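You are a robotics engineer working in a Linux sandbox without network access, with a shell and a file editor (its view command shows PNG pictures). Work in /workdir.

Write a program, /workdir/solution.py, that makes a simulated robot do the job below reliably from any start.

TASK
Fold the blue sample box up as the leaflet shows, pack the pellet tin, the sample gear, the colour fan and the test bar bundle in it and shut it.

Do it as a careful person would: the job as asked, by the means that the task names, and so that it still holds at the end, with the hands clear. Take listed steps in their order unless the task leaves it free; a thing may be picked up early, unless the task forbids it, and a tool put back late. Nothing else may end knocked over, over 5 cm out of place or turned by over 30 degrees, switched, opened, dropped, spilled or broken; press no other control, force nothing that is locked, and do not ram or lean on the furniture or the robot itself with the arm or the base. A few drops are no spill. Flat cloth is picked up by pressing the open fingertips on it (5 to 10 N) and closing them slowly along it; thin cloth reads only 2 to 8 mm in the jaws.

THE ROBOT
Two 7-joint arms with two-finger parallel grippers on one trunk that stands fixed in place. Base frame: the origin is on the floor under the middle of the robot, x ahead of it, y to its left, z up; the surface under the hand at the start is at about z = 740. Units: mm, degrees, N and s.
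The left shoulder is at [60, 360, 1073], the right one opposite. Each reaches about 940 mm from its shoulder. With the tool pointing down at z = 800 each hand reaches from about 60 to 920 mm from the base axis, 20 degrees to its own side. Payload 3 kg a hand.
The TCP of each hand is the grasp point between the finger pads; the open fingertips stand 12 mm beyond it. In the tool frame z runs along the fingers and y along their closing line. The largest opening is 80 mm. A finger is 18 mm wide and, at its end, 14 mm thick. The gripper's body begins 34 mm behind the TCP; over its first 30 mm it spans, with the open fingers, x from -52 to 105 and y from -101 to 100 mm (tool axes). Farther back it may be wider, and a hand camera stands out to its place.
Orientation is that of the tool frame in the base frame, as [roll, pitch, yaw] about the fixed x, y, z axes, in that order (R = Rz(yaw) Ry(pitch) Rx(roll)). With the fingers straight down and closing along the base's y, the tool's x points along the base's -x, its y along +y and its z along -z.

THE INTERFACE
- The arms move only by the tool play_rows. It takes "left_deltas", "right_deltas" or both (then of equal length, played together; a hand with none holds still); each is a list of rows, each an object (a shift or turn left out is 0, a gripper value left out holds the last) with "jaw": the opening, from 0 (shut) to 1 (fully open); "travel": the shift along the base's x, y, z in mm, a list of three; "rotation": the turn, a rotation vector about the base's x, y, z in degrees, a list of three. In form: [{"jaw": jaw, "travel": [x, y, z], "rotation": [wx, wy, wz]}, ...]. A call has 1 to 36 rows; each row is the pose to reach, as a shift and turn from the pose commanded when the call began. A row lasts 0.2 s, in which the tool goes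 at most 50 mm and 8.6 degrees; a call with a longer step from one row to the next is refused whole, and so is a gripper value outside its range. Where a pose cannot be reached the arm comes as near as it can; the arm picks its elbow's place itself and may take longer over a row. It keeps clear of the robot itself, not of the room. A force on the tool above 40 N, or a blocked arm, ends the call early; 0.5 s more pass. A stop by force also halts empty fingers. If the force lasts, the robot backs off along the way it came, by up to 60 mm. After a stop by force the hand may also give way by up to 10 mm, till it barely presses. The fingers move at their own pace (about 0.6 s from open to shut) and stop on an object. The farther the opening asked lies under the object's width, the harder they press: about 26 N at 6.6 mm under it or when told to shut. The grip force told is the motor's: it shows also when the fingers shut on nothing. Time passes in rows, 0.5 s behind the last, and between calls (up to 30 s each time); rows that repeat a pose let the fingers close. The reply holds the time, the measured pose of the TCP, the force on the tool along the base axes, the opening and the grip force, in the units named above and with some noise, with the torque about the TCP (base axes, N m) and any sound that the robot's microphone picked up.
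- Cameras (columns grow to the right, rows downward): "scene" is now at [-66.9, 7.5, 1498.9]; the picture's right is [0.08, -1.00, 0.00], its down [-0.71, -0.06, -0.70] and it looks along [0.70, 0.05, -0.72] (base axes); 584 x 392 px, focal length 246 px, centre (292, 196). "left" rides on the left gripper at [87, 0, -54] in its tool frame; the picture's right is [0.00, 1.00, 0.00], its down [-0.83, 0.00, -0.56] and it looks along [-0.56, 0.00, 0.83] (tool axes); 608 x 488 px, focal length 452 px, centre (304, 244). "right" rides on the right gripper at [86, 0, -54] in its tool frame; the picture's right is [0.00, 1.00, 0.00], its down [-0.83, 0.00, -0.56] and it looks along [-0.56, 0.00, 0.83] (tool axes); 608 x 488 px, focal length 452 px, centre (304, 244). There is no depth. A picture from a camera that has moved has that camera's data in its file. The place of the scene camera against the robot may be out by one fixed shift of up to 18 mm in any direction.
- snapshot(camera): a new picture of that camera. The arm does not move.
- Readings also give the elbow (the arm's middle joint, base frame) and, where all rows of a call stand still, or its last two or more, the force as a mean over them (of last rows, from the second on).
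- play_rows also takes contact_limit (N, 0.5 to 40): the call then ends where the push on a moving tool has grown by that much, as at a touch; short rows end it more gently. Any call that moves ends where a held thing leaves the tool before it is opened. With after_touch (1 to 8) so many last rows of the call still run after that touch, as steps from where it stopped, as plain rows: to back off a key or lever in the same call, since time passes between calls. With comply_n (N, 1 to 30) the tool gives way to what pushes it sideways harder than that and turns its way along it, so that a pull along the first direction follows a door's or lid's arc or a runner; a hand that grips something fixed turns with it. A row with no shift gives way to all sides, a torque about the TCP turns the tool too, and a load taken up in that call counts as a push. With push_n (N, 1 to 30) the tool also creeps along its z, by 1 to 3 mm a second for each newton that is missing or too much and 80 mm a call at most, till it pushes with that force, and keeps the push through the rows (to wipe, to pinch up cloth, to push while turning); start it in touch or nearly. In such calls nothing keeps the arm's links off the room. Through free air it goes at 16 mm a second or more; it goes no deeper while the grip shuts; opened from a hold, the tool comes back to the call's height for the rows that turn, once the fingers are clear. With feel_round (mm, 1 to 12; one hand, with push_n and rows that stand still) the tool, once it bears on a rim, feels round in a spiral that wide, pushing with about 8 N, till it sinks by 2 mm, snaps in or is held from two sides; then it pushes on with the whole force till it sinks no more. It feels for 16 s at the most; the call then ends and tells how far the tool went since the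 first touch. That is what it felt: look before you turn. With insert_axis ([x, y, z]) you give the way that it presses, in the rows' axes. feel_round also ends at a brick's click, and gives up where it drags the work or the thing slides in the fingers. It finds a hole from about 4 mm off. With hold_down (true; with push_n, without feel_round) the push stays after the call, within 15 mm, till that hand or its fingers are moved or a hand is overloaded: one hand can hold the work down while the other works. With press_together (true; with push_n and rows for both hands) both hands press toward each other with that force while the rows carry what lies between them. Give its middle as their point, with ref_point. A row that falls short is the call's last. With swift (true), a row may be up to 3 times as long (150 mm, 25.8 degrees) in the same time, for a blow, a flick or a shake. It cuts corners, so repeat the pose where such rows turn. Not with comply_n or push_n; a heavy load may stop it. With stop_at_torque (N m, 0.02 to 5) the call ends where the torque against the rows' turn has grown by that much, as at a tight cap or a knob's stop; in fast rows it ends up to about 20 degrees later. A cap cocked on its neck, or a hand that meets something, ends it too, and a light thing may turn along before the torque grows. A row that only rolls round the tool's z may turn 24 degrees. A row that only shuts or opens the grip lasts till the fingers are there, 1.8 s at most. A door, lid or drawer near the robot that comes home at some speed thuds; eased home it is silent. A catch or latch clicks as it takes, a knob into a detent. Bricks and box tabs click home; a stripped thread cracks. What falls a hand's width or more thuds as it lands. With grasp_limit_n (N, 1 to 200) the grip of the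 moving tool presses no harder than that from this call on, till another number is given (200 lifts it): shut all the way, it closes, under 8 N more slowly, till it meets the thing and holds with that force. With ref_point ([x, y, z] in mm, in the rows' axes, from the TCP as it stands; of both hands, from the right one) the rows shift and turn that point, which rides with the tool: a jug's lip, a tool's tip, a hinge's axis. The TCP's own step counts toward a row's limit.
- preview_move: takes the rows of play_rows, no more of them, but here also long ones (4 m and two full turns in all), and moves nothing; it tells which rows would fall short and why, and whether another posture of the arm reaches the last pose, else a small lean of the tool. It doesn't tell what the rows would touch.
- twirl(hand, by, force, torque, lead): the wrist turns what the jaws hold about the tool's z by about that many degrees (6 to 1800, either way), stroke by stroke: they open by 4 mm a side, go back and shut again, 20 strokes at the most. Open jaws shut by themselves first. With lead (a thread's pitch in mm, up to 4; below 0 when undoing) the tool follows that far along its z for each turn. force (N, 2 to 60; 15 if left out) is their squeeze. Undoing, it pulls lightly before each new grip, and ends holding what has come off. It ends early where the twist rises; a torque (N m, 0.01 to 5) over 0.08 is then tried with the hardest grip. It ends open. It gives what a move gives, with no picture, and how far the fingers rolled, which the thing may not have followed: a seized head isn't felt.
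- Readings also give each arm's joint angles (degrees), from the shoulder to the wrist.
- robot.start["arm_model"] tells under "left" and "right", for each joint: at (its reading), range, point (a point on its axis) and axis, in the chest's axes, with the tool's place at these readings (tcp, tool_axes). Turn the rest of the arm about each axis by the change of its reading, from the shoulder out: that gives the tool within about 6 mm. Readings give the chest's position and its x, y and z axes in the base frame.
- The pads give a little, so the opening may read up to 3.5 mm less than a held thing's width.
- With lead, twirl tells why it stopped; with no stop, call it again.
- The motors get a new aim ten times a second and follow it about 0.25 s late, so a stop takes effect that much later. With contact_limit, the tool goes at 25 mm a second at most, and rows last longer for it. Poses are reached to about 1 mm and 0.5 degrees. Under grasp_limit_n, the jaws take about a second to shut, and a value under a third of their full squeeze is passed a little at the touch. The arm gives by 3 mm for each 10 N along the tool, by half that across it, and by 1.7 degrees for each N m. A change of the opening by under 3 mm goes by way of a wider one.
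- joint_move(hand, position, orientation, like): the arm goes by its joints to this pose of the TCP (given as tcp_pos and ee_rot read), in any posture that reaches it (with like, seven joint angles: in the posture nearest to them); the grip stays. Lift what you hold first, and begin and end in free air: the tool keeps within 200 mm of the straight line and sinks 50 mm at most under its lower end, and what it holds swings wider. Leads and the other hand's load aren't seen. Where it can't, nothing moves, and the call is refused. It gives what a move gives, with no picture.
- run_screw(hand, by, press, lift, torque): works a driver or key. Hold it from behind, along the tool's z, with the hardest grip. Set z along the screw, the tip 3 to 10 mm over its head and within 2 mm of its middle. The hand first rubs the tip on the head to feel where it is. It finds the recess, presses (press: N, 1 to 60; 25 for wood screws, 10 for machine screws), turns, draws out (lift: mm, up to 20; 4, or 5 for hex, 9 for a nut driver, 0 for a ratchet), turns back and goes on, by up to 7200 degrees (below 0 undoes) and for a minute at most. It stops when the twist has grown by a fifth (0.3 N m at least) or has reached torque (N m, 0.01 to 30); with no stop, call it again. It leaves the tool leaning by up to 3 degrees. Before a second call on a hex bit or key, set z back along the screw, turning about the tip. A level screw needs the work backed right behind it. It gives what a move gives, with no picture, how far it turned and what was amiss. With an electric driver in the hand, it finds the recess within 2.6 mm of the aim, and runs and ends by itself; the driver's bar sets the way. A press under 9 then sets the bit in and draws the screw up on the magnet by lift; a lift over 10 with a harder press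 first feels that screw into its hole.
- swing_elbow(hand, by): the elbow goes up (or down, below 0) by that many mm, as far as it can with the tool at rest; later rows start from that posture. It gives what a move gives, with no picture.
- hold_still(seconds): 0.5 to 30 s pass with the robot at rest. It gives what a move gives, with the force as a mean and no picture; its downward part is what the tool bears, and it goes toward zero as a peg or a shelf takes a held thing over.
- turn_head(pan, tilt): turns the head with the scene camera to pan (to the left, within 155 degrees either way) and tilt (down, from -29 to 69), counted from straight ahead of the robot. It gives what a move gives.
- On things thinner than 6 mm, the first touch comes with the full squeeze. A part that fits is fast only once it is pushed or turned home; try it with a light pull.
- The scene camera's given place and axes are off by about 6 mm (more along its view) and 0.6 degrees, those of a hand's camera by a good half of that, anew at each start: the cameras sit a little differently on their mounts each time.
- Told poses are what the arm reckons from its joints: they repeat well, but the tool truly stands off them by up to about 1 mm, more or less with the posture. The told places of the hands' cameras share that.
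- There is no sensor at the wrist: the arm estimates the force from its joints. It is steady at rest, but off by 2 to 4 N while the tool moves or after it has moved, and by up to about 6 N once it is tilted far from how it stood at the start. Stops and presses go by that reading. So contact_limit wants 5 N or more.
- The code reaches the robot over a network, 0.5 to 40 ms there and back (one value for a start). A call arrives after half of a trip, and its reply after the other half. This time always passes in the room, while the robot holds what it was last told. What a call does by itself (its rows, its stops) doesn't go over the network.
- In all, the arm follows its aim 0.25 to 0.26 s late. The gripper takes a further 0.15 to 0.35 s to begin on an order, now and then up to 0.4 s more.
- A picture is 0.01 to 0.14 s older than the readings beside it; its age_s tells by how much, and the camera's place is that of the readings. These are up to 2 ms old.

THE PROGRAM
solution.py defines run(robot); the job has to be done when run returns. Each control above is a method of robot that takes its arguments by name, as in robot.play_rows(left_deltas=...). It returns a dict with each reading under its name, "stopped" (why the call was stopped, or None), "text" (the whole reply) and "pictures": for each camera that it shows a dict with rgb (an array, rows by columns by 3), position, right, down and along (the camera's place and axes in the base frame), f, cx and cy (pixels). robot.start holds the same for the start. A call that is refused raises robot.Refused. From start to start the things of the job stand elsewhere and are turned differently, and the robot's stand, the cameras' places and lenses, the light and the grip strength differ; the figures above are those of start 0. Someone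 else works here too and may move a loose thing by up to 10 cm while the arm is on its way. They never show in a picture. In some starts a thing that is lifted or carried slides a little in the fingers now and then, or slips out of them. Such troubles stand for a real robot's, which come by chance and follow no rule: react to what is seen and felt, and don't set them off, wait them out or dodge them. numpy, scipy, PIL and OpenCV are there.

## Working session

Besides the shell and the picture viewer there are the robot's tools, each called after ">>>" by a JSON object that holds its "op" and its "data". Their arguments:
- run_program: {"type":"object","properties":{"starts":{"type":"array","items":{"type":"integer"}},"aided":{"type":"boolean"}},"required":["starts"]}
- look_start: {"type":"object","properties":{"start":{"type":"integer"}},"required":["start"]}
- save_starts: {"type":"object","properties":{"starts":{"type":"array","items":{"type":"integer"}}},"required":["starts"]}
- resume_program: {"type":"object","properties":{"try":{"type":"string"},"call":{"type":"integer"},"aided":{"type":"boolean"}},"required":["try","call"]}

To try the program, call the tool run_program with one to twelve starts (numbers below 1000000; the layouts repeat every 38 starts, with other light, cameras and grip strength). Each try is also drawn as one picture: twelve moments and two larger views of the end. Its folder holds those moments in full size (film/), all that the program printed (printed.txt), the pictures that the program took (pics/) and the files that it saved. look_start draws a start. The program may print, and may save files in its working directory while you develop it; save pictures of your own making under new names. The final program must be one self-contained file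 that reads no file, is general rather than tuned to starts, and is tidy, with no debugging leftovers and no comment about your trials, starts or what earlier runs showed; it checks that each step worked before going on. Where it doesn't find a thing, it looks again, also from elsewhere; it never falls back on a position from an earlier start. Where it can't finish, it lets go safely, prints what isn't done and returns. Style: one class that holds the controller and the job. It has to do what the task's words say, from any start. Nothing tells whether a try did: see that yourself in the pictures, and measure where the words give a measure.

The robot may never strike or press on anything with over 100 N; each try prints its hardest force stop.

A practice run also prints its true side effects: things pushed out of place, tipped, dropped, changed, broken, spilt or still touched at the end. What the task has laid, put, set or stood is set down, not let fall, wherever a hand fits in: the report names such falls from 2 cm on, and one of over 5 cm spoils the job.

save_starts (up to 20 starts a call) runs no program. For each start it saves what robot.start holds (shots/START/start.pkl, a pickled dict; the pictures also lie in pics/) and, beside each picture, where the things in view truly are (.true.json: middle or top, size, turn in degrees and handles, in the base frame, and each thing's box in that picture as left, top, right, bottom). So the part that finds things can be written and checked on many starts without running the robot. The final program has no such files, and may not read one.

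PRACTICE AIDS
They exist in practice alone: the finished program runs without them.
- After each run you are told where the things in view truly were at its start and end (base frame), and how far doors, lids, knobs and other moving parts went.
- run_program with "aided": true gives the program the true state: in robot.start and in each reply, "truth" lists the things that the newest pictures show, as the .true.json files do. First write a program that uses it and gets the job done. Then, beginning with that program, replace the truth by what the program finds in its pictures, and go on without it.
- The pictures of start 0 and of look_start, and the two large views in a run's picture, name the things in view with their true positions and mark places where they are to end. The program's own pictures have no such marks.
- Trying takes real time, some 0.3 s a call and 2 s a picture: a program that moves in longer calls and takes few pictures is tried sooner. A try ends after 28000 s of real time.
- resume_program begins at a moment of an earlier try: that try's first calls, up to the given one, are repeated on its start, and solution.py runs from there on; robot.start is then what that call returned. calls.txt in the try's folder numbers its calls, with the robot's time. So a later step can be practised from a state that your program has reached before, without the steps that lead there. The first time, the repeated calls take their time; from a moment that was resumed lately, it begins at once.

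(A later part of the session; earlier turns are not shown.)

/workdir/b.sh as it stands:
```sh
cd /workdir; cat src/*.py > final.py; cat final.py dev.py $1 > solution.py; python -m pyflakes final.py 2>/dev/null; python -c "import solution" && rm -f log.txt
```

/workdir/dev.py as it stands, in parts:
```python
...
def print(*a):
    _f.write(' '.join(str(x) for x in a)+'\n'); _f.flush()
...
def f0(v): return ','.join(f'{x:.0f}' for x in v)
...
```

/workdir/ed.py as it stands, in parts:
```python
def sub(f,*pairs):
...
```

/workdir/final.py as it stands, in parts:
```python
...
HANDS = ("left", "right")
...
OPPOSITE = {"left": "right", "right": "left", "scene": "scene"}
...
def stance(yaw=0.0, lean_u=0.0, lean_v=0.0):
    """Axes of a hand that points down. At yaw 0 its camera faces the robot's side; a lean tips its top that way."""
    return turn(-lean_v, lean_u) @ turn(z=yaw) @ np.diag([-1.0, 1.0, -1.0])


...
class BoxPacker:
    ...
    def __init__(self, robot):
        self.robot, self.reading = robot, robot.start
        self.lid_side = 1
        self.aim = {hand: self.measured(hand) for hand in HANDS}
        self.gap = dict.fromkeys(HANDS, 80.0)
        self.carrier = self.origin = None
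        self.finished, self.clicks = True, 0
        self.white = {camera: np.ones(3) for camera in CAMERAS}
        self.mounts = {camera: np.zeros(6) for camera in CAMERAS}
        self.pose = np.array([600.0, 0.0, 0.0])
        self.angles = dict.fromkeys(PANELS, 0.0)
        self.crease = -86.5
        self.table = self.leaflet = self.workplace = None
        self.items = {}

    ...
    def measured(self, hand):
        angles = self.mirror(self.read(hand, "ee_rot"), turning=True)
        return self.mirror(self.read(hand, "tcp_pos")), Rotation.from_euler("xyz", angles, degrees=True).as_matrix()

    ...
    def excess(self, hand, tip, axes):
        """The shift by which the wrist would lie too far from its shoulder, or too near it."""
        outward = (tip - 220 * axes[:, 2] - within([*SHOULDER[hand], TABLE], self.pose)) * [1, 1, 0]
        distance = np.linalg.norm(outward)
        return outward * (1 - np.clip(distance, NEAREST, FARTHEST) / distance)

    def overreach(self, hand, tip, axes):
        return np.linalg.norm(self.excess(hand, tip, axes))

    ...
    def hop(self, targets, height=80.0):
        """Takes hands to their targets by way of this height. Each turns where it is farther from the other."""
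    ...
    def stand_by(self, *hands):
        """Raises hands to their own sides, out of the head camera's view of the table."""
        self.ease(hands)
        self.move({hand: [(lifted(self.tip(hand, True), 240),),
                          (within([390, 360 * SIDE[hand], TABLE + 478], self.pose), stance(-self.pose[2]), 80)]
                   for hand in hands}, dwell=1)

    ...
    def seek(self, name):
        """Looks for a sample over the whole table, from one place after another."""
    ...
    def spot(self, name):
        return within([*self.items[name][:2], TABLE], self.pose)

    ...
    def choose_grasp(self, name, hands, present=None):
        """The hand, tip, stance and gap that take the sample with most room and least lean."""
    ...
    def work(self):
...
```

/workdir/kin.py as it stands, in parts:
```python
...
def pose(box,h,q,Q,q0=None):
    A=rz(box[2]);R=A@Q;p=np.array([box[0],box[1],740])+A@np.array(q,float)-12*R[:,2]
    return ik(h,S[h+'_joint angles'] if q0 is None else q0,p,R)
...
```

```bash
cd /workdir && python - <<'E'
from ed import sub
sub('g', '''            short = self.overreach(hand, tip, axes)
''', '''            short = max(self.overreach(hand, tip - back * axes[:, 2], axes) for back in (0, 65))
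            failures = sum(1 + 2 * (np.abs(axes - tried).max() < 0.2) for by, place, tried in self.misses
                           if by == hand and np.linalg.norm(place - self.spot(name)) < 12)
''',
'''                    + short + short ** 2 / 8 + np.linalg.norm(toward) / 30
''','''                    + short + short ** 2 / 8 + np.linalg.norm(toward) / 30 + 6 * failures
''',
'''"""The hand, tip, stance and gap that take the sample with most room and least lean."""''',
'''"""The hand, tip, stance and gap that take the sample with most room, least lean and fewest misses so far."""''',
'''        """Looks at the sample from close by until it lies where expected, then grips it."""
        if name not in self.items:
            self.seek(name)
        hand, tip, axes, gap = self.choose_grasp(name, HANDS)
        self.stand_by(*(other for other in HANDS if other != hand))
        still = False
        for attempt, height in enumerate((190, 65, 24) * 3):
            self.hop({hand: (tip - height * axes[:, 2], axes, 80 if height > 100 else gap)}, 0 if still else 280)
''','''        """Grips the sample; a grasp that fails is noted, so that the next attempt takes another."""
        if name not in self.items:
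            self.seek(name)
        place, (hand, tip, axes, gap) = self.spot(name), self.choose_grasp(name, HANDS)
        self.stand_by(OPPOSITE[hand])
        try:
            return hand, self.grip(name, hand, tip, axes, gap)
        except RuntimeError:
            self.misses.append((hand, place, axes))
            raise

    def grip(self, name, hand, tip, axes, gap):
        """Looks at the sample from close by until it lies where expected, then grips it; gives the stance."""
        still = False
        for attempt, height in enumerate((190, 65, 24) * 3):
            viewpoint = tip - height * axes[:, 2]
            viewpoint -= self.excess(hand, viewpoint, axes) * (height > 100)
            self.hop({hand: (viewpoint, axes, 80 if height > 100 else gap)}, 0 if still else 280)
''',
'''            raise RuntimeError(f"the fingers missed the {name}")
        return hand, axes
''','''            raise RuntimeError(f"the fingers missed the {name}")
        return axes
''')
E
grep -n "self.items = {}" src/*.py; sed -i 's/        self.items = {}$/        self.items, self.misses = {}, []/' src/a_head.py src/b_motion.py
cat > stress.py <<'E'

class Stress(Dev):
    def pack(s,n):
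        s.__dict__.setdefault('_drops',{}); s._cur=n
        s.__dict__.setdefault('_rng',np.random.default_rng(int(s.pose[0]*1000)))
        try: return super().pack(n)
        finally: s._cur=None
    def go(s,hand,*w,**k):
        n=s.__dict__.get('_cur')
        if n and s.carrier==hand and k.get('speed')==110 and s._drops.get(n,0)<1 and np.abs(w[-1][0][:2]).max()<60:
            ok=[i for i in range(2,len(w)-1) if w[i][0][2]<80 and 132<np.abs(w[i][0][:2]).max()]
            if ok:
                i=ok[-1-int(len(ok)*s._rng.random()**2)]; s._drops[n]=1
                super().go(hand,*w[:i+1],**k)
                s.carrier=None
                try: super().go(hand,(w[i][0],None,80),dwell=3)
                except RuntimeError: pass
                s.items[n][:2]=s.measured(hand)[0][:2]
                print('DROP',n,f0(w[i][0])); raise RuntimeError('simulated slip')
        return super().go(hand,*w,**k)
def run(robot):
    try: Stress(robot).work()
    except Exception: print(traceback.format_exc()[-900:])
E
./b.sh stress.py; awk 'length>120' final.py
```

```text
src/b_motion.py:17:        self.items = {}
```

>>> {"op": "run_program", "data": {"starts": [159,157,160,161,171,168,142,140], "aided": true}}

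```text
start 159: the program ran to its end; ended at 1137 s after 531 calls; force stops 0; side effects: none; picture: runs/097_start159/film.png
truly, at the start (base frame, mm): blue sample box middle [620.0, -88.0, 741.0], turned 1.0 degrees; pellet tin middle [487.0, -382.0, 749.0], turned -44.0 degrees; blue sample box inside top [620.0, -86.0, 743.0], turned 1.0 degrees; sample gear middle [640.0, -356.0, 748.0], turned -96.0 degrees; colour fan middle [443.0, 110.0, 748.0], turned 88.0 degrees; test bar bundle middle [722.0, 321.0, 748.0], turned 169.0 degrees; blue sample box left front ear middle [505.0, -202.0, 741.0], turned to -0.0 degrees (shut 90.0, open 0.0); blue sample box inner wall middle [623.0, -257.0, 741.0], turned to -0.0 degrees (shut 90.0, open 0.0); blue sample box wall top middle [623.0, -229.0, 741.0], turned to -0.0 degrees (shut 90.0, open 0.0); blue sample box front wall middle [622.0, -200.0, 741.0], turned to -0.0 degrees (shut 90.0, open 0.0); blue sample box lid middle [617.0, 132.0, 741.0], turned to 0.0 degrees (shut 90.0, open 0.0); blue sample box left lid wing middle [510.0, 133.0, 741.0], turned to 0.0 degrees (shut 90.0, open 0.0); blue sample box lid flap middle [615.0, 234.0, 741.0], turned to 0.0 degrees (shut 90.0, open 0.0); blue sample box left side middle [503.0, -90.0, 741.0], turned to 0.0 degrees (shut 90.0, open 0.0); blue sample box back wall middle [618.0, 25.0, 741.0], turned to -0.0 degrees (shut 90.0, open 0.0); blue sample box right lid wing middle [723.0, 137.0, 741.0], turned to 0.0 degrees (shut 90.0, open 0.0)
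truly, at the end (base frame, mm): blue sample box middle [526.0, 7.0, 741.0], turned 1.0 degrees; blue sample box inside top [526.0, 8.0, 743.0], turned 1.0 degrees
truly, parts that move: blue sample box left front ear turns from 90 (shut) to 0 (open) degrees: -0 at the start, -52.9 to 156.6 on the way, 89.6 at the end; blue sample box inner wall turns from 90 (shut) to 0 (open) degrees: -0 at the start, -0 to 112.7 on the way, 91.3 at the end; blue sample box wall top turns from 90 (shut) to 0 (open) degrees: -0 at the start, -0 to 99.2 on the way, 87.9 at the end; blue sample box front wall turns from 90 (shut) to 0 (open) degrees: -0 at the start, -0.2 to 90.5 on the way, 89.4 at the end; blue sample box lid turns from 90 (shut) to 0 (open) degrees: 0 at the start, -2.5 to 94.6 on the way, 94.6 at the end; blue sample box left lid wing turns from 90 (shut) to 0 (open) degrees: 0 at the start, 0 to 160.9 on the way, 95.6 at the end; blue sample box lid flap turns from 90 (shut) to 0 (open) degrees: 0 at the start, -0.3 to 103.7 on the way, 85.1 at the end; blue sample box left side turns from 90 (shut) to 0 (open) degrees: 0 at the start, 0 to 154.5 on the way, 89.7 at the end

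start 157: the program ran to its end; ended at 1065 s after 513 calls; force stops 0; side effects: none; picture: runs/097_start157/film.png
truly, at the start (base frame, mm): blue sample box middle [676.0, 49.0, 741.0], turned 12.0 degrees; pellet tin middle [772.0, -245.0, 749.0], turned -164.0 degrees; blue sample box inside top [675.0, 51.0, 743.0], turned 12.0 degrees; sample gear middle [666.0, -222.0, 748.0], turned 27.0 degrees; colour fan middle [768.0, 486.0, 748.0], turned 109.0 degrees; test bar bundle middle [836.0, 597.0, 748.0], turned 138.0 degrees; blue sample box left lid wing middle [525.0, 245.0, 741.0], turned to 0.0 degrees (shut 90.0, open 0.0); blue sample box inner wall middle [711.0, -117.0, 741.0], turned to -0.0 degrees (shut 90.0, open 0.0); blue sample box wall top middle [705.0, -89.0, 741.0], turned to -0.0 degrees (shut 90.0, open 0.0); blue sample box lid flap middle [609.0, 364.0, 741.0], turned to 0.0 degrees (shut 90.0, open 0.0); blue sample box front wall middle [699.0, -60.0, 741.0], turned to -0.0 degrees (shut 90.0, open 0.0); blue sample box left front ear middle [584.0, -85.0, 741.0], turned to -0.0 degrees (shut 90.0, open 0.0); blue sample box lid middle [630.0, 264.0, 741.0], turned to 0.0 degrees (shut 90.0, open 0.0); blue sample box left back ear middle [538.0, 135.0, 741.0], turned to 0.0 degrees (shut 90.0, open 0.0); blue sample box right front ear middle [813.0, -37.0, 741.0], turned to -0.0 degrees (shut 90.0, open 0.0); blue sample box back wall middle [652.0, 159.0, 741.0], turned to -0.0 degrees (shut 90.0, open 0.0)
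truly, at the end (base frame, mm): 
truly, parts that move: blue sample box left lid wing turns from 90 (shut) to 0 (open) degrees: 0 at the start, -0.2 to 161.3 on the way, 96 at the end; blue sample box inner wall turns from 90 (shut) to 0 (open) degrees: -0 at the start, -0 to 101.3 on the way, 89.6 at the end; blue sample box wall top turns from 90 (shut) to 0 (open) degrees: -0 at the start, -0.1 to 98.9 on the way, 89.6 at the end; blue sample box lid flap turns from 90 (shut) to 0 (open) degrees: 0 at the start, -0.2 to 103 on the way, 85.2 at the end; blue sample box front wall turns from 90 (shut) to 0 (open) degrees: -0 at the start, -0 to 90.5 on the way, 89.4 at the end; blue sample box left front ear turns from 90 (shut) to 0 (open) degrees: -0 at the start, -52.6 to 154.5 on the way, 89.6 at the end; blue sample box lid turns from 90 (shut) to 0 (open) degrees: 0 at the start, -2.5 to 94.5 on the way, 94.5 at the end; blue sample box left back ear turns from 90 (shut) to 0 (open) degrees: 0 at the start, -57.2 to 158.7 on the way, 91.1 at the end

start 160: the program ran to its end; ended at 1103 s after 529 calls; force stops 0; side effects: none; picture: runs/097_start160/film.png
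truly, at the start (base frame, mm): blue sample box middle [711.0, -86.0, 741.0], turned 26.0 degrees; pellet tin middle [655.0, -440.0, 749.0], turned -33.0 degrees; blue sample box inside top [710.0, -84.0, 743.0], turned 26.0 degrees; sample gear middle [520.0, -111.0, 748.0], turned 172.0 degrees; colour fan middle [563.0, 302.0, 748.0], turned 101.0 degrees; test bar bundle middle [704.0, 340.0, 748.0], turned -67.0 degrees; blue sample box lid flap middle [570.0, 204.0, 741.0], turned to 0.0 degrees (shut 90.0, open 0.0); blue sample box left front ear middle [655.0, -238.0, 741.0], turned to -0.0 degrees (shut 90.0, open 0.0); blue sample box lid middle [615.0, 112.0, 741.0], turned to 0.0 degrees (shut 90.0, open 0.0); blue sample box right lid wing middle [709.0, 161.0, 741.0], turned to 0.0 degrees (shut 90.0, open 0.0); blue sample box left lid wing middle [517.0, 68.0, 741.0], turned to 0.0 degrees (shut 90.0, open 0.0); blue sample box left side middle [605.0, -137.0, 741.0], turned to 0.0 degrees (shut 90.0, open 0.0); blue sample box wall top middle [772.0, -213.0, 741.0], turned to -0.0 degrees (shut 90.0, open 0.0); blue sample box inner wall middle [785.0, -238.0, 741.0], turned to 0.0 degrees (shut 90.0, open 0.0); blue sample box front wall middle [760.0, -187.0, 741.0], turned to -0.0 degrees (shut 90.0, open 0.0); blue sample box back wall middle [662.0, 15.0, 741.0], turned to -0.0 degrees (shut 90.0, open 0.0)
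truly, at the end (base frame, mm): 
truly, parts that move: blue sample box lid flap turns from 90 (shut) to 0 (open) degrees: 0 at the start, -0.4 to 103.2 on the way, 85.1 at the end; blue sample box left front ear turns from 90 (shut) to 0 (open) degrees: -0 at the start, -53 to 157.8 on the way, 89.6 at the end; blue sample box lid turns from 90 (shut) to 0 (open) degrees: 0 at the start, -2.5 to 94.6 on the way, 94.6 at the end; blue sample box right lid wing turns from 90 (shut) to 0 (open) degrees: 0 at the start, -0.1 to 162.4 on the way, 96.5 at the end; blue sample box left lid wing turns from 90 (shut) to 0 (open) degrees: 0 at the start, -1.1 to 162.7 on the way, 96.6 at the end; blue sample box left side turns from 90 (shut) to 0 (open) degrees: 0 at the start, -0.4 to 154.4 on the way, 89.7 at the end; blue sample box wall top turns from 90 (shut) to 0 (open) degrees: -0 at the start, -0.1 to 99.1 on the way, 88.6 at the end; blue sample box inner wall turns from 90 (shut) to 0 (open) degrees: 0 at the start, 0 to 108.1 on the way, 90.6 at the end

start 161: the program ran to its end; ended at 1042 s after 494 calls; force stops 0; side effects: none; picture: runs/097_start161/film.png
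truly, at the start (base frame, mm): blue sample box middle [683.0, -86.0, 741.0], turned 24.0 degrees; pellet tin middle [716.0, -361.0, 749.0], turned -139.0 degrees; blue sample box inside top [683.0, -85.0, 743.0], turned 24.0 degrees; sample gear middle [566.0, -323.0, 748.0], turned -53.0 degrees; colour fan middle [649.0, 307.0, 748.0], turned 152.0 degrees; test bar bundle middle [795.0, 356.0, 748.0], turned -128.0 degrees; blue sample box lid flap middle [552.0, 207.0, 741.0], turned to 0.0 degrees (shut 90.0, open 0.0); blue sample box right lid wing middle [690.0, 161.0, 741.0], turned to 0.0 degrees (shut 90.0, open 0.0); blue sample box lid middle [594.0, 114.0, 741.0], turned to 0.0 degrees (shut 90.0, open 0.0); blue sample box left lid wing middle [495.0, 73.0, 741.0], turned to 0.0 degrees (shut 90.0, open 0.0); blue sample box right back ear middle [744.0, 64.0, 741.0], turned to 0.0 degrees (shut 90.0, open 0.0); blue sample box back wall middle [637.0, 16.0, 741.0], turned to 0.0 degrees (shut 90.0, open 0.0); blue sample box left front ear middle [623.0, -237.0, 741.0], turned to -0.0 degrees (shut 90.0, open 0.0); blue sample box left side middle [576.0, -134.0, 741.0], turned to -0.0 degrees (shut 90.0, open 0.0); blue sample box left back ear middle [531.0, -32.0, 741.0], turned to 0.0 degrees (shut 90.0, open 0.0); blue sample box right side middle [790.0, -38.0, 741.0], turned to 0.0 degrees (shut 90.0, open 0.0)
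truly, at the end (base frame, mm): 
truly, parts that move: blue sample box lid flap turns from 90 (shut) to 0 (open) degrees: 0 at the start, -0.4 to 103.4 on the way, 85.5 at the end; blue sample box right lid wing turns from 90 (shut) to 0 (open) degrees: 0 at the start, 0 to 161.4 on the way, 96.1 at the end; blue sample box lid turns from 90 (shut) to 0 (open) degrees: 0 at the start, -2.5 to 94.3 on the way, 94.3 at the end; blue sample box left lid wing turns from 90 (shut) to 0 (open) degrees: 0 at the start, -0.6 to 162.9 on the way, 96.9 at the end; blue sample box right back ear turns from 90 (shut) to 0 (open) degrees: 0 at the start, -44.8 to 158.7 on the way, 90.7 at the end; blue sample box back wall turns from 90 (shut) to 0 (open) degrees: 0 at the start, -1 to 90.6 on the way, 87.8 at the end; blue sample box left front ear turns from 90 (shut) to 0 (open) degrees: -0 at the start, -53.1 to 156.2 on the way, 89.6 at the end; blue sample box left side turns from 90 (shut) to 0 (open) degrees: -0 at the start, -0.2 to 154.2 on the way, 89.6 at the end

start 171: the program ran to its end; ended at 1010 s after 468 calls; force stops 0; side effects: none; picture: runs/097_start171/film.png
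truly, at the start (base frame, mm): blue sample box middle [498.0, -16.0, 741.0], turned 29.0 degrees; pellet tin middle [466.0, -301.0, 749.0], turned 75.0 degrees; blue sample box inside top [497.0, -14.0, 743.0], turned 29.0 degrees; sample gear middle [525.0, -431.0, 748.0], turned 174.0 degrees; colour fan middle [499.0, 355.0, 748.0], turned -42.0 degrees; test bar bundle middle [637.0, 305.0, 748.0], turned 119.0 degrees; blue sample box right back ear middle [546.0, 138.0, 741.0], turned to 0.0 degrees (shut 90.0, open 0.0); blue sample box left front ear middle [450.0, -171.0, 741.0], turned to -0.0 degrees (shut 90.0, open 0.0); blue sample box right lid wing middle [484.0, 231.0, 741.0], turned to 0.0 degrees (shut 90.0, open 0.0); blue sample box inner wall middle [580.0, -164.0, 741.0], turned to 0.0 degrees (shut 90.0, open 0.0); blue sample box right side middle [600.0, 41.0, 741.0], turned to 0.0 degrees (shut 90.0, open 0.0); blue sample box wall top middle [566.0, -139.0, 741.0], turned to -0.0 degrees (shut 90.0, open 0.0); blue sample box back wall middle [443.0, 82.0, 741.0], turned to -0.0 degrees (shut 90.0, open 0.0); blue sample box front wall middle [552.0, -114.0, 741.0], turned to -0.0 degrees (shut 90.0, open 0.0); blue sample box lid middle [392.0, 176.0, 741.0], turned to 0.0 degrees (shut 90.0, open 0.0); blue sample box left side middle [395.0, -73.0, 741.0], turned to 0.0 degrees (shut 90.0, open 0.0)
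truly, at the end (base frame, mm): blue sample box middle [444.0, 8.0, 741.0], turned 3.0 degrees
truly, parts that move: blue sample box right back ear turns from 90 (shut) to 0 (open) degrees: 0 at the start, -55.1 to 157 on the way, 89.5 at the end; blue sample box left front ear turns from 90 (shut) to 0 (open) degrees: -0 at the start, -53 to 158.6 on the way, 89.6 at the end; blue sample box right lid wing turns from 90 (shut) to 0 (open) degrees: 0 at the start, 0 to 163.6 on the way, 97.2 at the end; blue sample box inner wall turns from 90 (shut) to 0 (open) degrees: 0 at the start, 0 to 109.8 on the way, 89.8 at the end; blue sample box right side turns from 90 (shut) to 0 (open) degrees: 0 at the start, 0 to 154.7 on the way, 90 at the end; blue sample box wall top turns from 90 (shut) to 0 (open) degrees: -0 at the start, -0.1 to 99.1 on the way, 89.4 at the end; blue sample box back wall turns from 90 (shut) to 0 (open) degrees: -0 at the start, -0.5 to 90.6 on the way, 87.7 at the end; blue sample box front wall turns from 90 (shut) to 0 (open) degrees: -0 at the start, -0 to 90.5 on the way, 89.4 at the end

start 168: the program ran to its end; ended at 1119 s after 525 calls; force stops 0; side effects: none; picture: runs/097_start168/film.png
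truly, at the start (base frame, mm): blue sample box middle [503.0, 162.0, 741.0], turned -6.0 degrees; pellet tin middle [439.0, -263.0, 749.0], turned -120.0 degrees; blue sample box inside top [503.0, 164.0, 743.0], turned -6.0 degrees; sample gear middle [527.0, -122.0, 748.0], turned -50.0 degrees; colour fan middle [692.0, 517.0, 748.0], turned 134.0 degrees; test bar bundle middle [574.0, 603.0, 748.0], turned -99.0 degrees; blue sample box left lid wing middle [421.0, 395.0, 741.0], turned to 0.0 degrees (shut 90.0, open 0.0); blue sample box left back ear middle [399.0, 286.0, 741.0], turned to 0.0 degrees (shut 90.0, open 0.0); blue sample box lid middle [527.0, 380.0, 741.0], turned to 0.0 degrees (shut 90.0, open 0.0); blue sample box back wall middle [515.0, 274.0, 741.0], turned to -0.0 degrees (shut 90.0, open 0.0); blue sample box lid flap middle [539.0, 482.0, 741.0], turned to 0.0 degrees (shut 90.0, open 0.0); blue sample box left side middle [386.0, 175.0, 741.0], turned to 0.0 degrees (shut 90.0, open 0.0); blue sample box right front ear middle [607.0, 37.0, 741.0], turned to -0.0 degrees (shut 90.0, open 0.0); blue sample box wall top middle [487.0, 22.0, 741.0], turned to -0.0 degrees (shut 90.0, open 0.0); blue sample box inner wall middle [484.0, -6.0, 741.0], turned to -0.0 degrees (shut 90.0, open 0.0); blue sample box front wall middle [490.0, 51.0, 741.0], turned to -0.0 degrees (shut 90.0, open 0.0)
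truly, at the end (base frame, mm): blue sample box middle [473.0, 10.0, 741.0], turned 1.0 degrees
truly, parts that move: blue sample box left lid wing turns from 90 (shut) to 0 (open) degrees: 0 at the start, 0 to 161.7 on the way, 96.2 at the end; blue sample box left back ear turns from 90 (shut) to 0 (open) degrees: 0 at the start, -58.5 to 158.6 on the way, 91.2 at the end; blue sample box lid turns from 90 (shut) to 0 (open) degrees: 0 at the start, -2.5 to 94.5 on the way, 94.5 at the end; blue sample box back wall turns from 90 (shut) to 0 (open) degrees: -0 at the start, -0.4 to 90.6 on the way, 87.8 at the end; blue sample box lid flap turns from 90 (shut) to 0 (open) degrees: 0 at the start, -0.1 to 105.9 on the way, 85.3 at the end; blue sample box left side turns from 90 (shut) to 0 (open) degrees: 0 at the start, 0 to 154.6 on the way, 89.7 at the end; blue sample box right front ear turns from 90 (shut) to 0 (open) degrees: -0 at the start, -57.4 to 155.2 on the way, 89.6 at the end; blue sample box wall top turns from 90 (shut) to 0 (open) degrees: -0 at the start, -0.1 to 98.3 on the way, 89.5 at the end

start 142: the program ran to its end; ended at 1030 s after 471 calls; force stops 0; side effects: none; picture: runs/097_start142/film.png
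truly, at the start (base frame, mm): blue sample box middle [528.0, -14.0, 741.0], turned -5.0 degrees; pellet tin middle [521.0, -314.0, 749.0], turned 5.0 degrees; blue sample box inside top [528.0, -12.0, 743.0], turned -5.0 degrees; sample gear middle [728.0, -138.0, 748.0], turned -20.0 degrees; colour fan middle [431.0, 408.0, 748.0], turned -123.0 degrees; test bar bundle middle [593.0, 422.0, 748.0], turned -51.0 degrees; blue sample box lid flap middle [556.0, 306.0, 741.0], turned to 0.0 degrees (shut 90.0, open 0.0); blue sample box lid middle [547.0, 204.0, 741.0], turned to 0.0 degrees (shut 90.0, open 0.0); blue sample box right lid wing middle [654.0, 198.0, 741.0], turned to 0.0 degrees (shut 90.0, open 0.0); leaflet middle [836.0, 185.0, 873.0], turned -87.0 degrees; blue sample box wall top middle [516.0, -155.0, 741.0], turned to -0.0 degrees (shut 90.0, open 0.0); blue sample box front wall middle [518.0, -126.0, 741.0], turned to -0.0 degrees (shut 90.0, open 0.0); blue sample box inner wall middle [513.0, -183.0, 741.0], turned to -0.0 degrees (shut 90.0, open 0.0); blue sample box right front ear middle [635.0, -136.0, 741.0], turned to -0.0 degrees (shut 90.0, open 0.0); blue sample box left lid wing middle [441.0, 217.0, 741.0], turned to 0.0 degrees (shut 90.0, open 0.0); blue sample box back wall middle [538.0, 98.0, 741.0], turned to -0.0 degrees (shut 90.0, open 0.0)
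truly, at the end (base frame, mm): blue sample box middle [483.0, 6.0, 741.0], turned 2.0 degrees
truly, parts that move: blue sample box lid flap turns from 90 (shut) to 0 (open) degrees: 0 at the start, -0.4 to 104.4 on the way, 85.2 at the end; blue sample box lid turns from 90 (shut) to 0 (open) degrees: 0 at the start, -2.5 to 94.6 on the way, 94.6 at the end; blue sample box right lid wing turns from 90 (shut) to 0 (open) degrees: 0 at the start, 0 to 163 on the way, 97 at the end; blue sample box wall top turns from 90 (shut) to 0 (open) degrees: -0 at the start, -0.2 to 99.1 on the way, 89.3 at the end; blue sample box front wall turns from 90 (shut) to 0 (open) degrees: -0 at the start, -0 to 90.5 on the way, 89.4 at the end; blue sample box inner wall turns from 90 (shut) to 0 (open) degrees: -0 at the start, -0 to 107.7 on the way, 89.9 at the end; blue sample box right front ear turns from 90 (shut) to 0 (open) degrees: -0 at the start, -56.9 to 157 on the way, 89.6 at the end; blue sample box left lid wing turns from 90 (shut) to 0 (open) degrees: 0 at the start, 0 to 162.1 on the way, 96.5 at the end

start 140: the program ran to its end; ended at 1020 s after 484 calls; force stops 0; side effects: none; picture: runs/097_start140/film.png
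truly, at the start (base frame, mm): blue sample box middle [648.0, -26.0, 741.0], turned -27.0 degrees; pellet tin middle [742.0, -350.0, 749.0], turned 73.0 degrees; blue sample box inside top [649.0, -24.0, 743.0], turned -27.0 degrees; sample gear middle [599.0, -403.0, 748.0], turned 64.0 degrees; colour fan middle [734.0, 434.0, 748.0], turned -105.0 degrees; test bar bundle middle [859.0, 342.0, 748.0], turned -89.0 degrees; blue sample box inner wall middle [571.0, -177.0, 741.0], turned to -0.0 degrees (shut 90.0, open 0.0); blue sample box wall top middle [584.0, -151.0, 741.0], turned to -0.0 degrees (shut 90.0, open 0.0); blue sample box front wall middle [597.0, -126.0, 741.0], turned to -0.0 degrees (shut 90.0, open 0.0); blue sample box left front ear middle [493.0, -73.0, 741.0], turned to -0.0 degrees (shut 90.0, open 0.0); blue sample box left back ear middle [595.0, 127.0, 741.0], turned to 0.0 degrees (shut 90.0, open 0.0); blue sample box left lid wing middle [654.0, 221.0, 741.0], turned to 0.0 degrees (shut 90.0, open 0.0); blue sample box right front ear middle [701.0, -179.0, 741.0], turned to -0.0 degrees (shut 90.0, open 0.0); blue sample box left side middle [544.0, 28.0, 741.0], turned to 0.0 degrees (shut 90.0, open 0.0); blue sample box back wall middle [699.0, 74.0, 741.0], turned to -0.0 degrees (shut 90.0, open 0.0); blue sample box lid middle [748.0, 170.0, 741.0], turned to 0.0 degrees (shut 90.0, open 0.0)
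truly, at the end (base frame, mm): blue sample box middle [600.0, 18.0, 741.0], turned 2.0 degrees
truly, parts that move: blue sample box inner wall turns from 90 (shut) to 0 (open) degrees: -0 at the start, -0 to 110.5 on the way, 92.5 at the end; blue sample box wall top turns from 90 (shut) to 0 (open) degrees: -0 at the start, -0.1 to 98.3 on the way, 86.7 at the end; blue sample box front wall turns from 90 (shut) to 0 (open) degrees: -0 at the start, -0 to 90.5 on the way, 89.4 at the end; blue sample box left front ear turns from 90 (shut) to 0 (open) degrees: -0 at the start, -52.2 to 155.6 on the way, 89.6 at the end; blue sample box left back ear turns from 90 (shut) to 0 (open) degrees: 0 at the start, -57.3 to 158.4 on the way, 90.6 at the end; blue sample box left lid wing turns from 90 (shut) to 0 (open) degrees: 0 at the start, -0.2 to 161.6 on the way, 96.1 at the end; blue sample box right front ear turns from 90 (shut) to 0 (open) degrees: -0 at the start, -56.6 to 158.7 on the way, 89.6 at the end; blue sample box left side turns from 90 (shut) to 0 (open) degrees: 0 at the start, -0.1 to 154.3 on the way, 89.7 at the end
```

```bash
cd /workdir && ./b.sh && cp final.py final_097.py && cp -r src src_097 2>/dev/null; ls; ls runs | tail -20; grep -E "DROP|^Inter|^Stop|The box|not done" runs/097*/log.txt | head -60
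```

```text
D23.pkl
b.sh
core0.py
dev.py
devlib.py
ed.py
ends.py
exp.py
exp_all.py
exp_data.py
exp_front.py
exp_pair.py
exp_tuck.py
final.py
final_077.py
final_081.py
final_084.py
final_086.py
final_088.py
final_089.py
final_092.py
final_097.py
fitc.py
k2.py
k3.py
k4.py
k5.py
kin.py
last.sh
lib0.py
looks.py
mont.py
off.py
ortho.py
pics
runs
sh.py
shots
show_truth.py
solution.py
src
src_068
src_076
src_077
src_084
src_086
src_088
src_092
src_097
start0
steps.py
stress.py
sum.sh
t1.py
t10.py
t11.py
t12.py
t13.py
t14.py
t15.py
t16.py
t17.py
t18.py
t2.py
t3.py
t4.py
t5.py
t6.py
t7.py
t8.py
t9.py
tail.py
tops.py
x1.py
x2.py
x3.py
x4.py
x5.py
x6.py
095_start158
095_start159
095_start160
095_start161
095_start163
095_start164
095_start165
095_start166
095_start167
095_start168
095_start171
096_start159
097_start140
097_start142
097_start157
097_start159
097_start160
097_start161
097_start168
097_start171
runs/097_start140/log.txt:DROP pellet tin 39,-156,22
runs/097_start140/log.txt:Interrupted: simulated slip
runs/097_start140/log.txt:DROP sample gear -30,-159,22
runs/097_start140/log.txt:Interrupted: simulated slip
runs/097_start140/log.txt:DROP colour fan 208,220,22
runs/097_start140/log.txt:Interrupted: simulated slip
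runs/097_start140/log.txt:DROP test bar bundle 208,306,22
runs/097_start140/log.txt:Interrupted: simulated slip
runs/097_start140/log.txt:The box is folded, packed and shut.
runs/097_start142/log.txt:DROP pellet tin 1,-199,22
runs/097_start142/log.txt:Interrupted: simulated slip
runs/097_start142/log.txt:DROP sample gear 161,-121,62
runs/097_start142/log.txt:Interrupted: simulated slip
runs/097_start142/log.txt:DROP colour fan 195,95,22
runs/097_start142/log.txt:Interrupted: simulated slip
runs/097_start142/log.txt:DROP test bar bundle 208,274,22
runs/097_start142/log.txt:Interrupted: simulated slip
runs/097_start142/log.txt:The box is folded, packed and shut.
runs/097_start157/log.txt:DROP pellet tin 59,-137,76
runs/097_start157/log.txt:Interrupted: simulated slip
runs/097_start157/log.txt:Interrupted: stopped in row 20 (right hand): the held thing left the tool; the commanded pose is now the measured one
runs/097_start157/log.txt:Interrupted: stopped in row 7 (right hand): the held thing left the tool; the commanded pose is now the measured one
runs/097_start157/log.txt:DROP sample gear 6,-192,22
runs/097_start157/log.txt:Interrupted: simulated slip
runs/097_start157/log.txt:DROP colour fan 208,323,22
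runs/097_start157/log.txt:Interrupted: simulated slip
runs/097_start157/log.txt:DROP test bar bundle 208,321,22
runs/097_start157/log.txt:Interrupted: simulated slip
runs/097_start157/log.txt:The box is folded, packed and shut.
runs/097_start159/log.txt:DROP pellet tin -44,-144,76
runs/097_start159/log.txt:Interrupted: simulated slip
runs/097_start159/log.txt:DROP sample gear 51,-244,22
runs/097_start159/log.txt:Interrupted: simulated slip
runs/097_start159/log.txt:Interrupted: stopped in row 16 (right hand): the held thing left the tool; the commanded pose is now the measured one
runs/097_start159/log.txt:Interrupted: stopped in row 13 (right hand): the held thing left the tool; the commanded pose is now the measured one
runs/097_start159/log.txt:DROP colour fan 150,50,76
runs/097_start159/log.txt:Interrupted: simulated slip
runs/097_start159/log.txt:DROP test bar bundle 165,60,76
runs/097_start159/log.txt:Interrupted: simulated slip
runs/097_start159/log.txt:The box is folded, packed and shut.
runs/097_start160/log.txt:DROP pellet tin -6,-176,22
runs/097_start160/log.txt:Interrupted: simulated slip
runs/097_start160/log.txt:DROP sample gear -48,-294,22
runs/097_start160/log.txt:Interrupted: simulated slip
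runs/097_start160/log.txt:DROP colour fan 148,60,76
runs/097_start160/log.txt:Interrupted: simulated slip
runs/097_start160/log.txt:DROP test bar bundle 148,60,76
runs/097_start160/log.txt:Interrupted: simulated slip
runs/097_start160/log.txt:The box is folded, packed and shut.
runs/097_start161/log.txt:DROP pellet tin 28,-170,22
runs/097_start161/log.txt:Interrupted: simulated slip
runs/097_start161/log.txt:DROP sample gear -45,-218,22
runs/097_start161/log.txt:Interrupted: simulated slip
runs/097_start161/log.txt:DROP colour fan 178,95,48
runs/097_start161/log.txt:Interrupted: simulated slip
runs/097_start161/log.txt:DROP test bar bundle 208,288,22
runs/097_start161/log.txt:Interrupted: simulated slip
runs/097_start161/log.txt:The box is folded, packed and shut.
runs/097_start168/log.txt:DROP pellet tin -60,-238,22
runs/097_start168/log.txt:Interrupted: simulated slip
```

```bash
cd /workdir && cat b.sh && wc final.py && awk 'length>120' final.py | head
```

```text
cd /workdir; cat src/*.py > final.py; cat final.py dev.py $1 > solution.py; python -m pyflakes final.py 2>/dev/null; python -c "import solution" && rm -f log.txt
 1146  7876 64087 final.py
```

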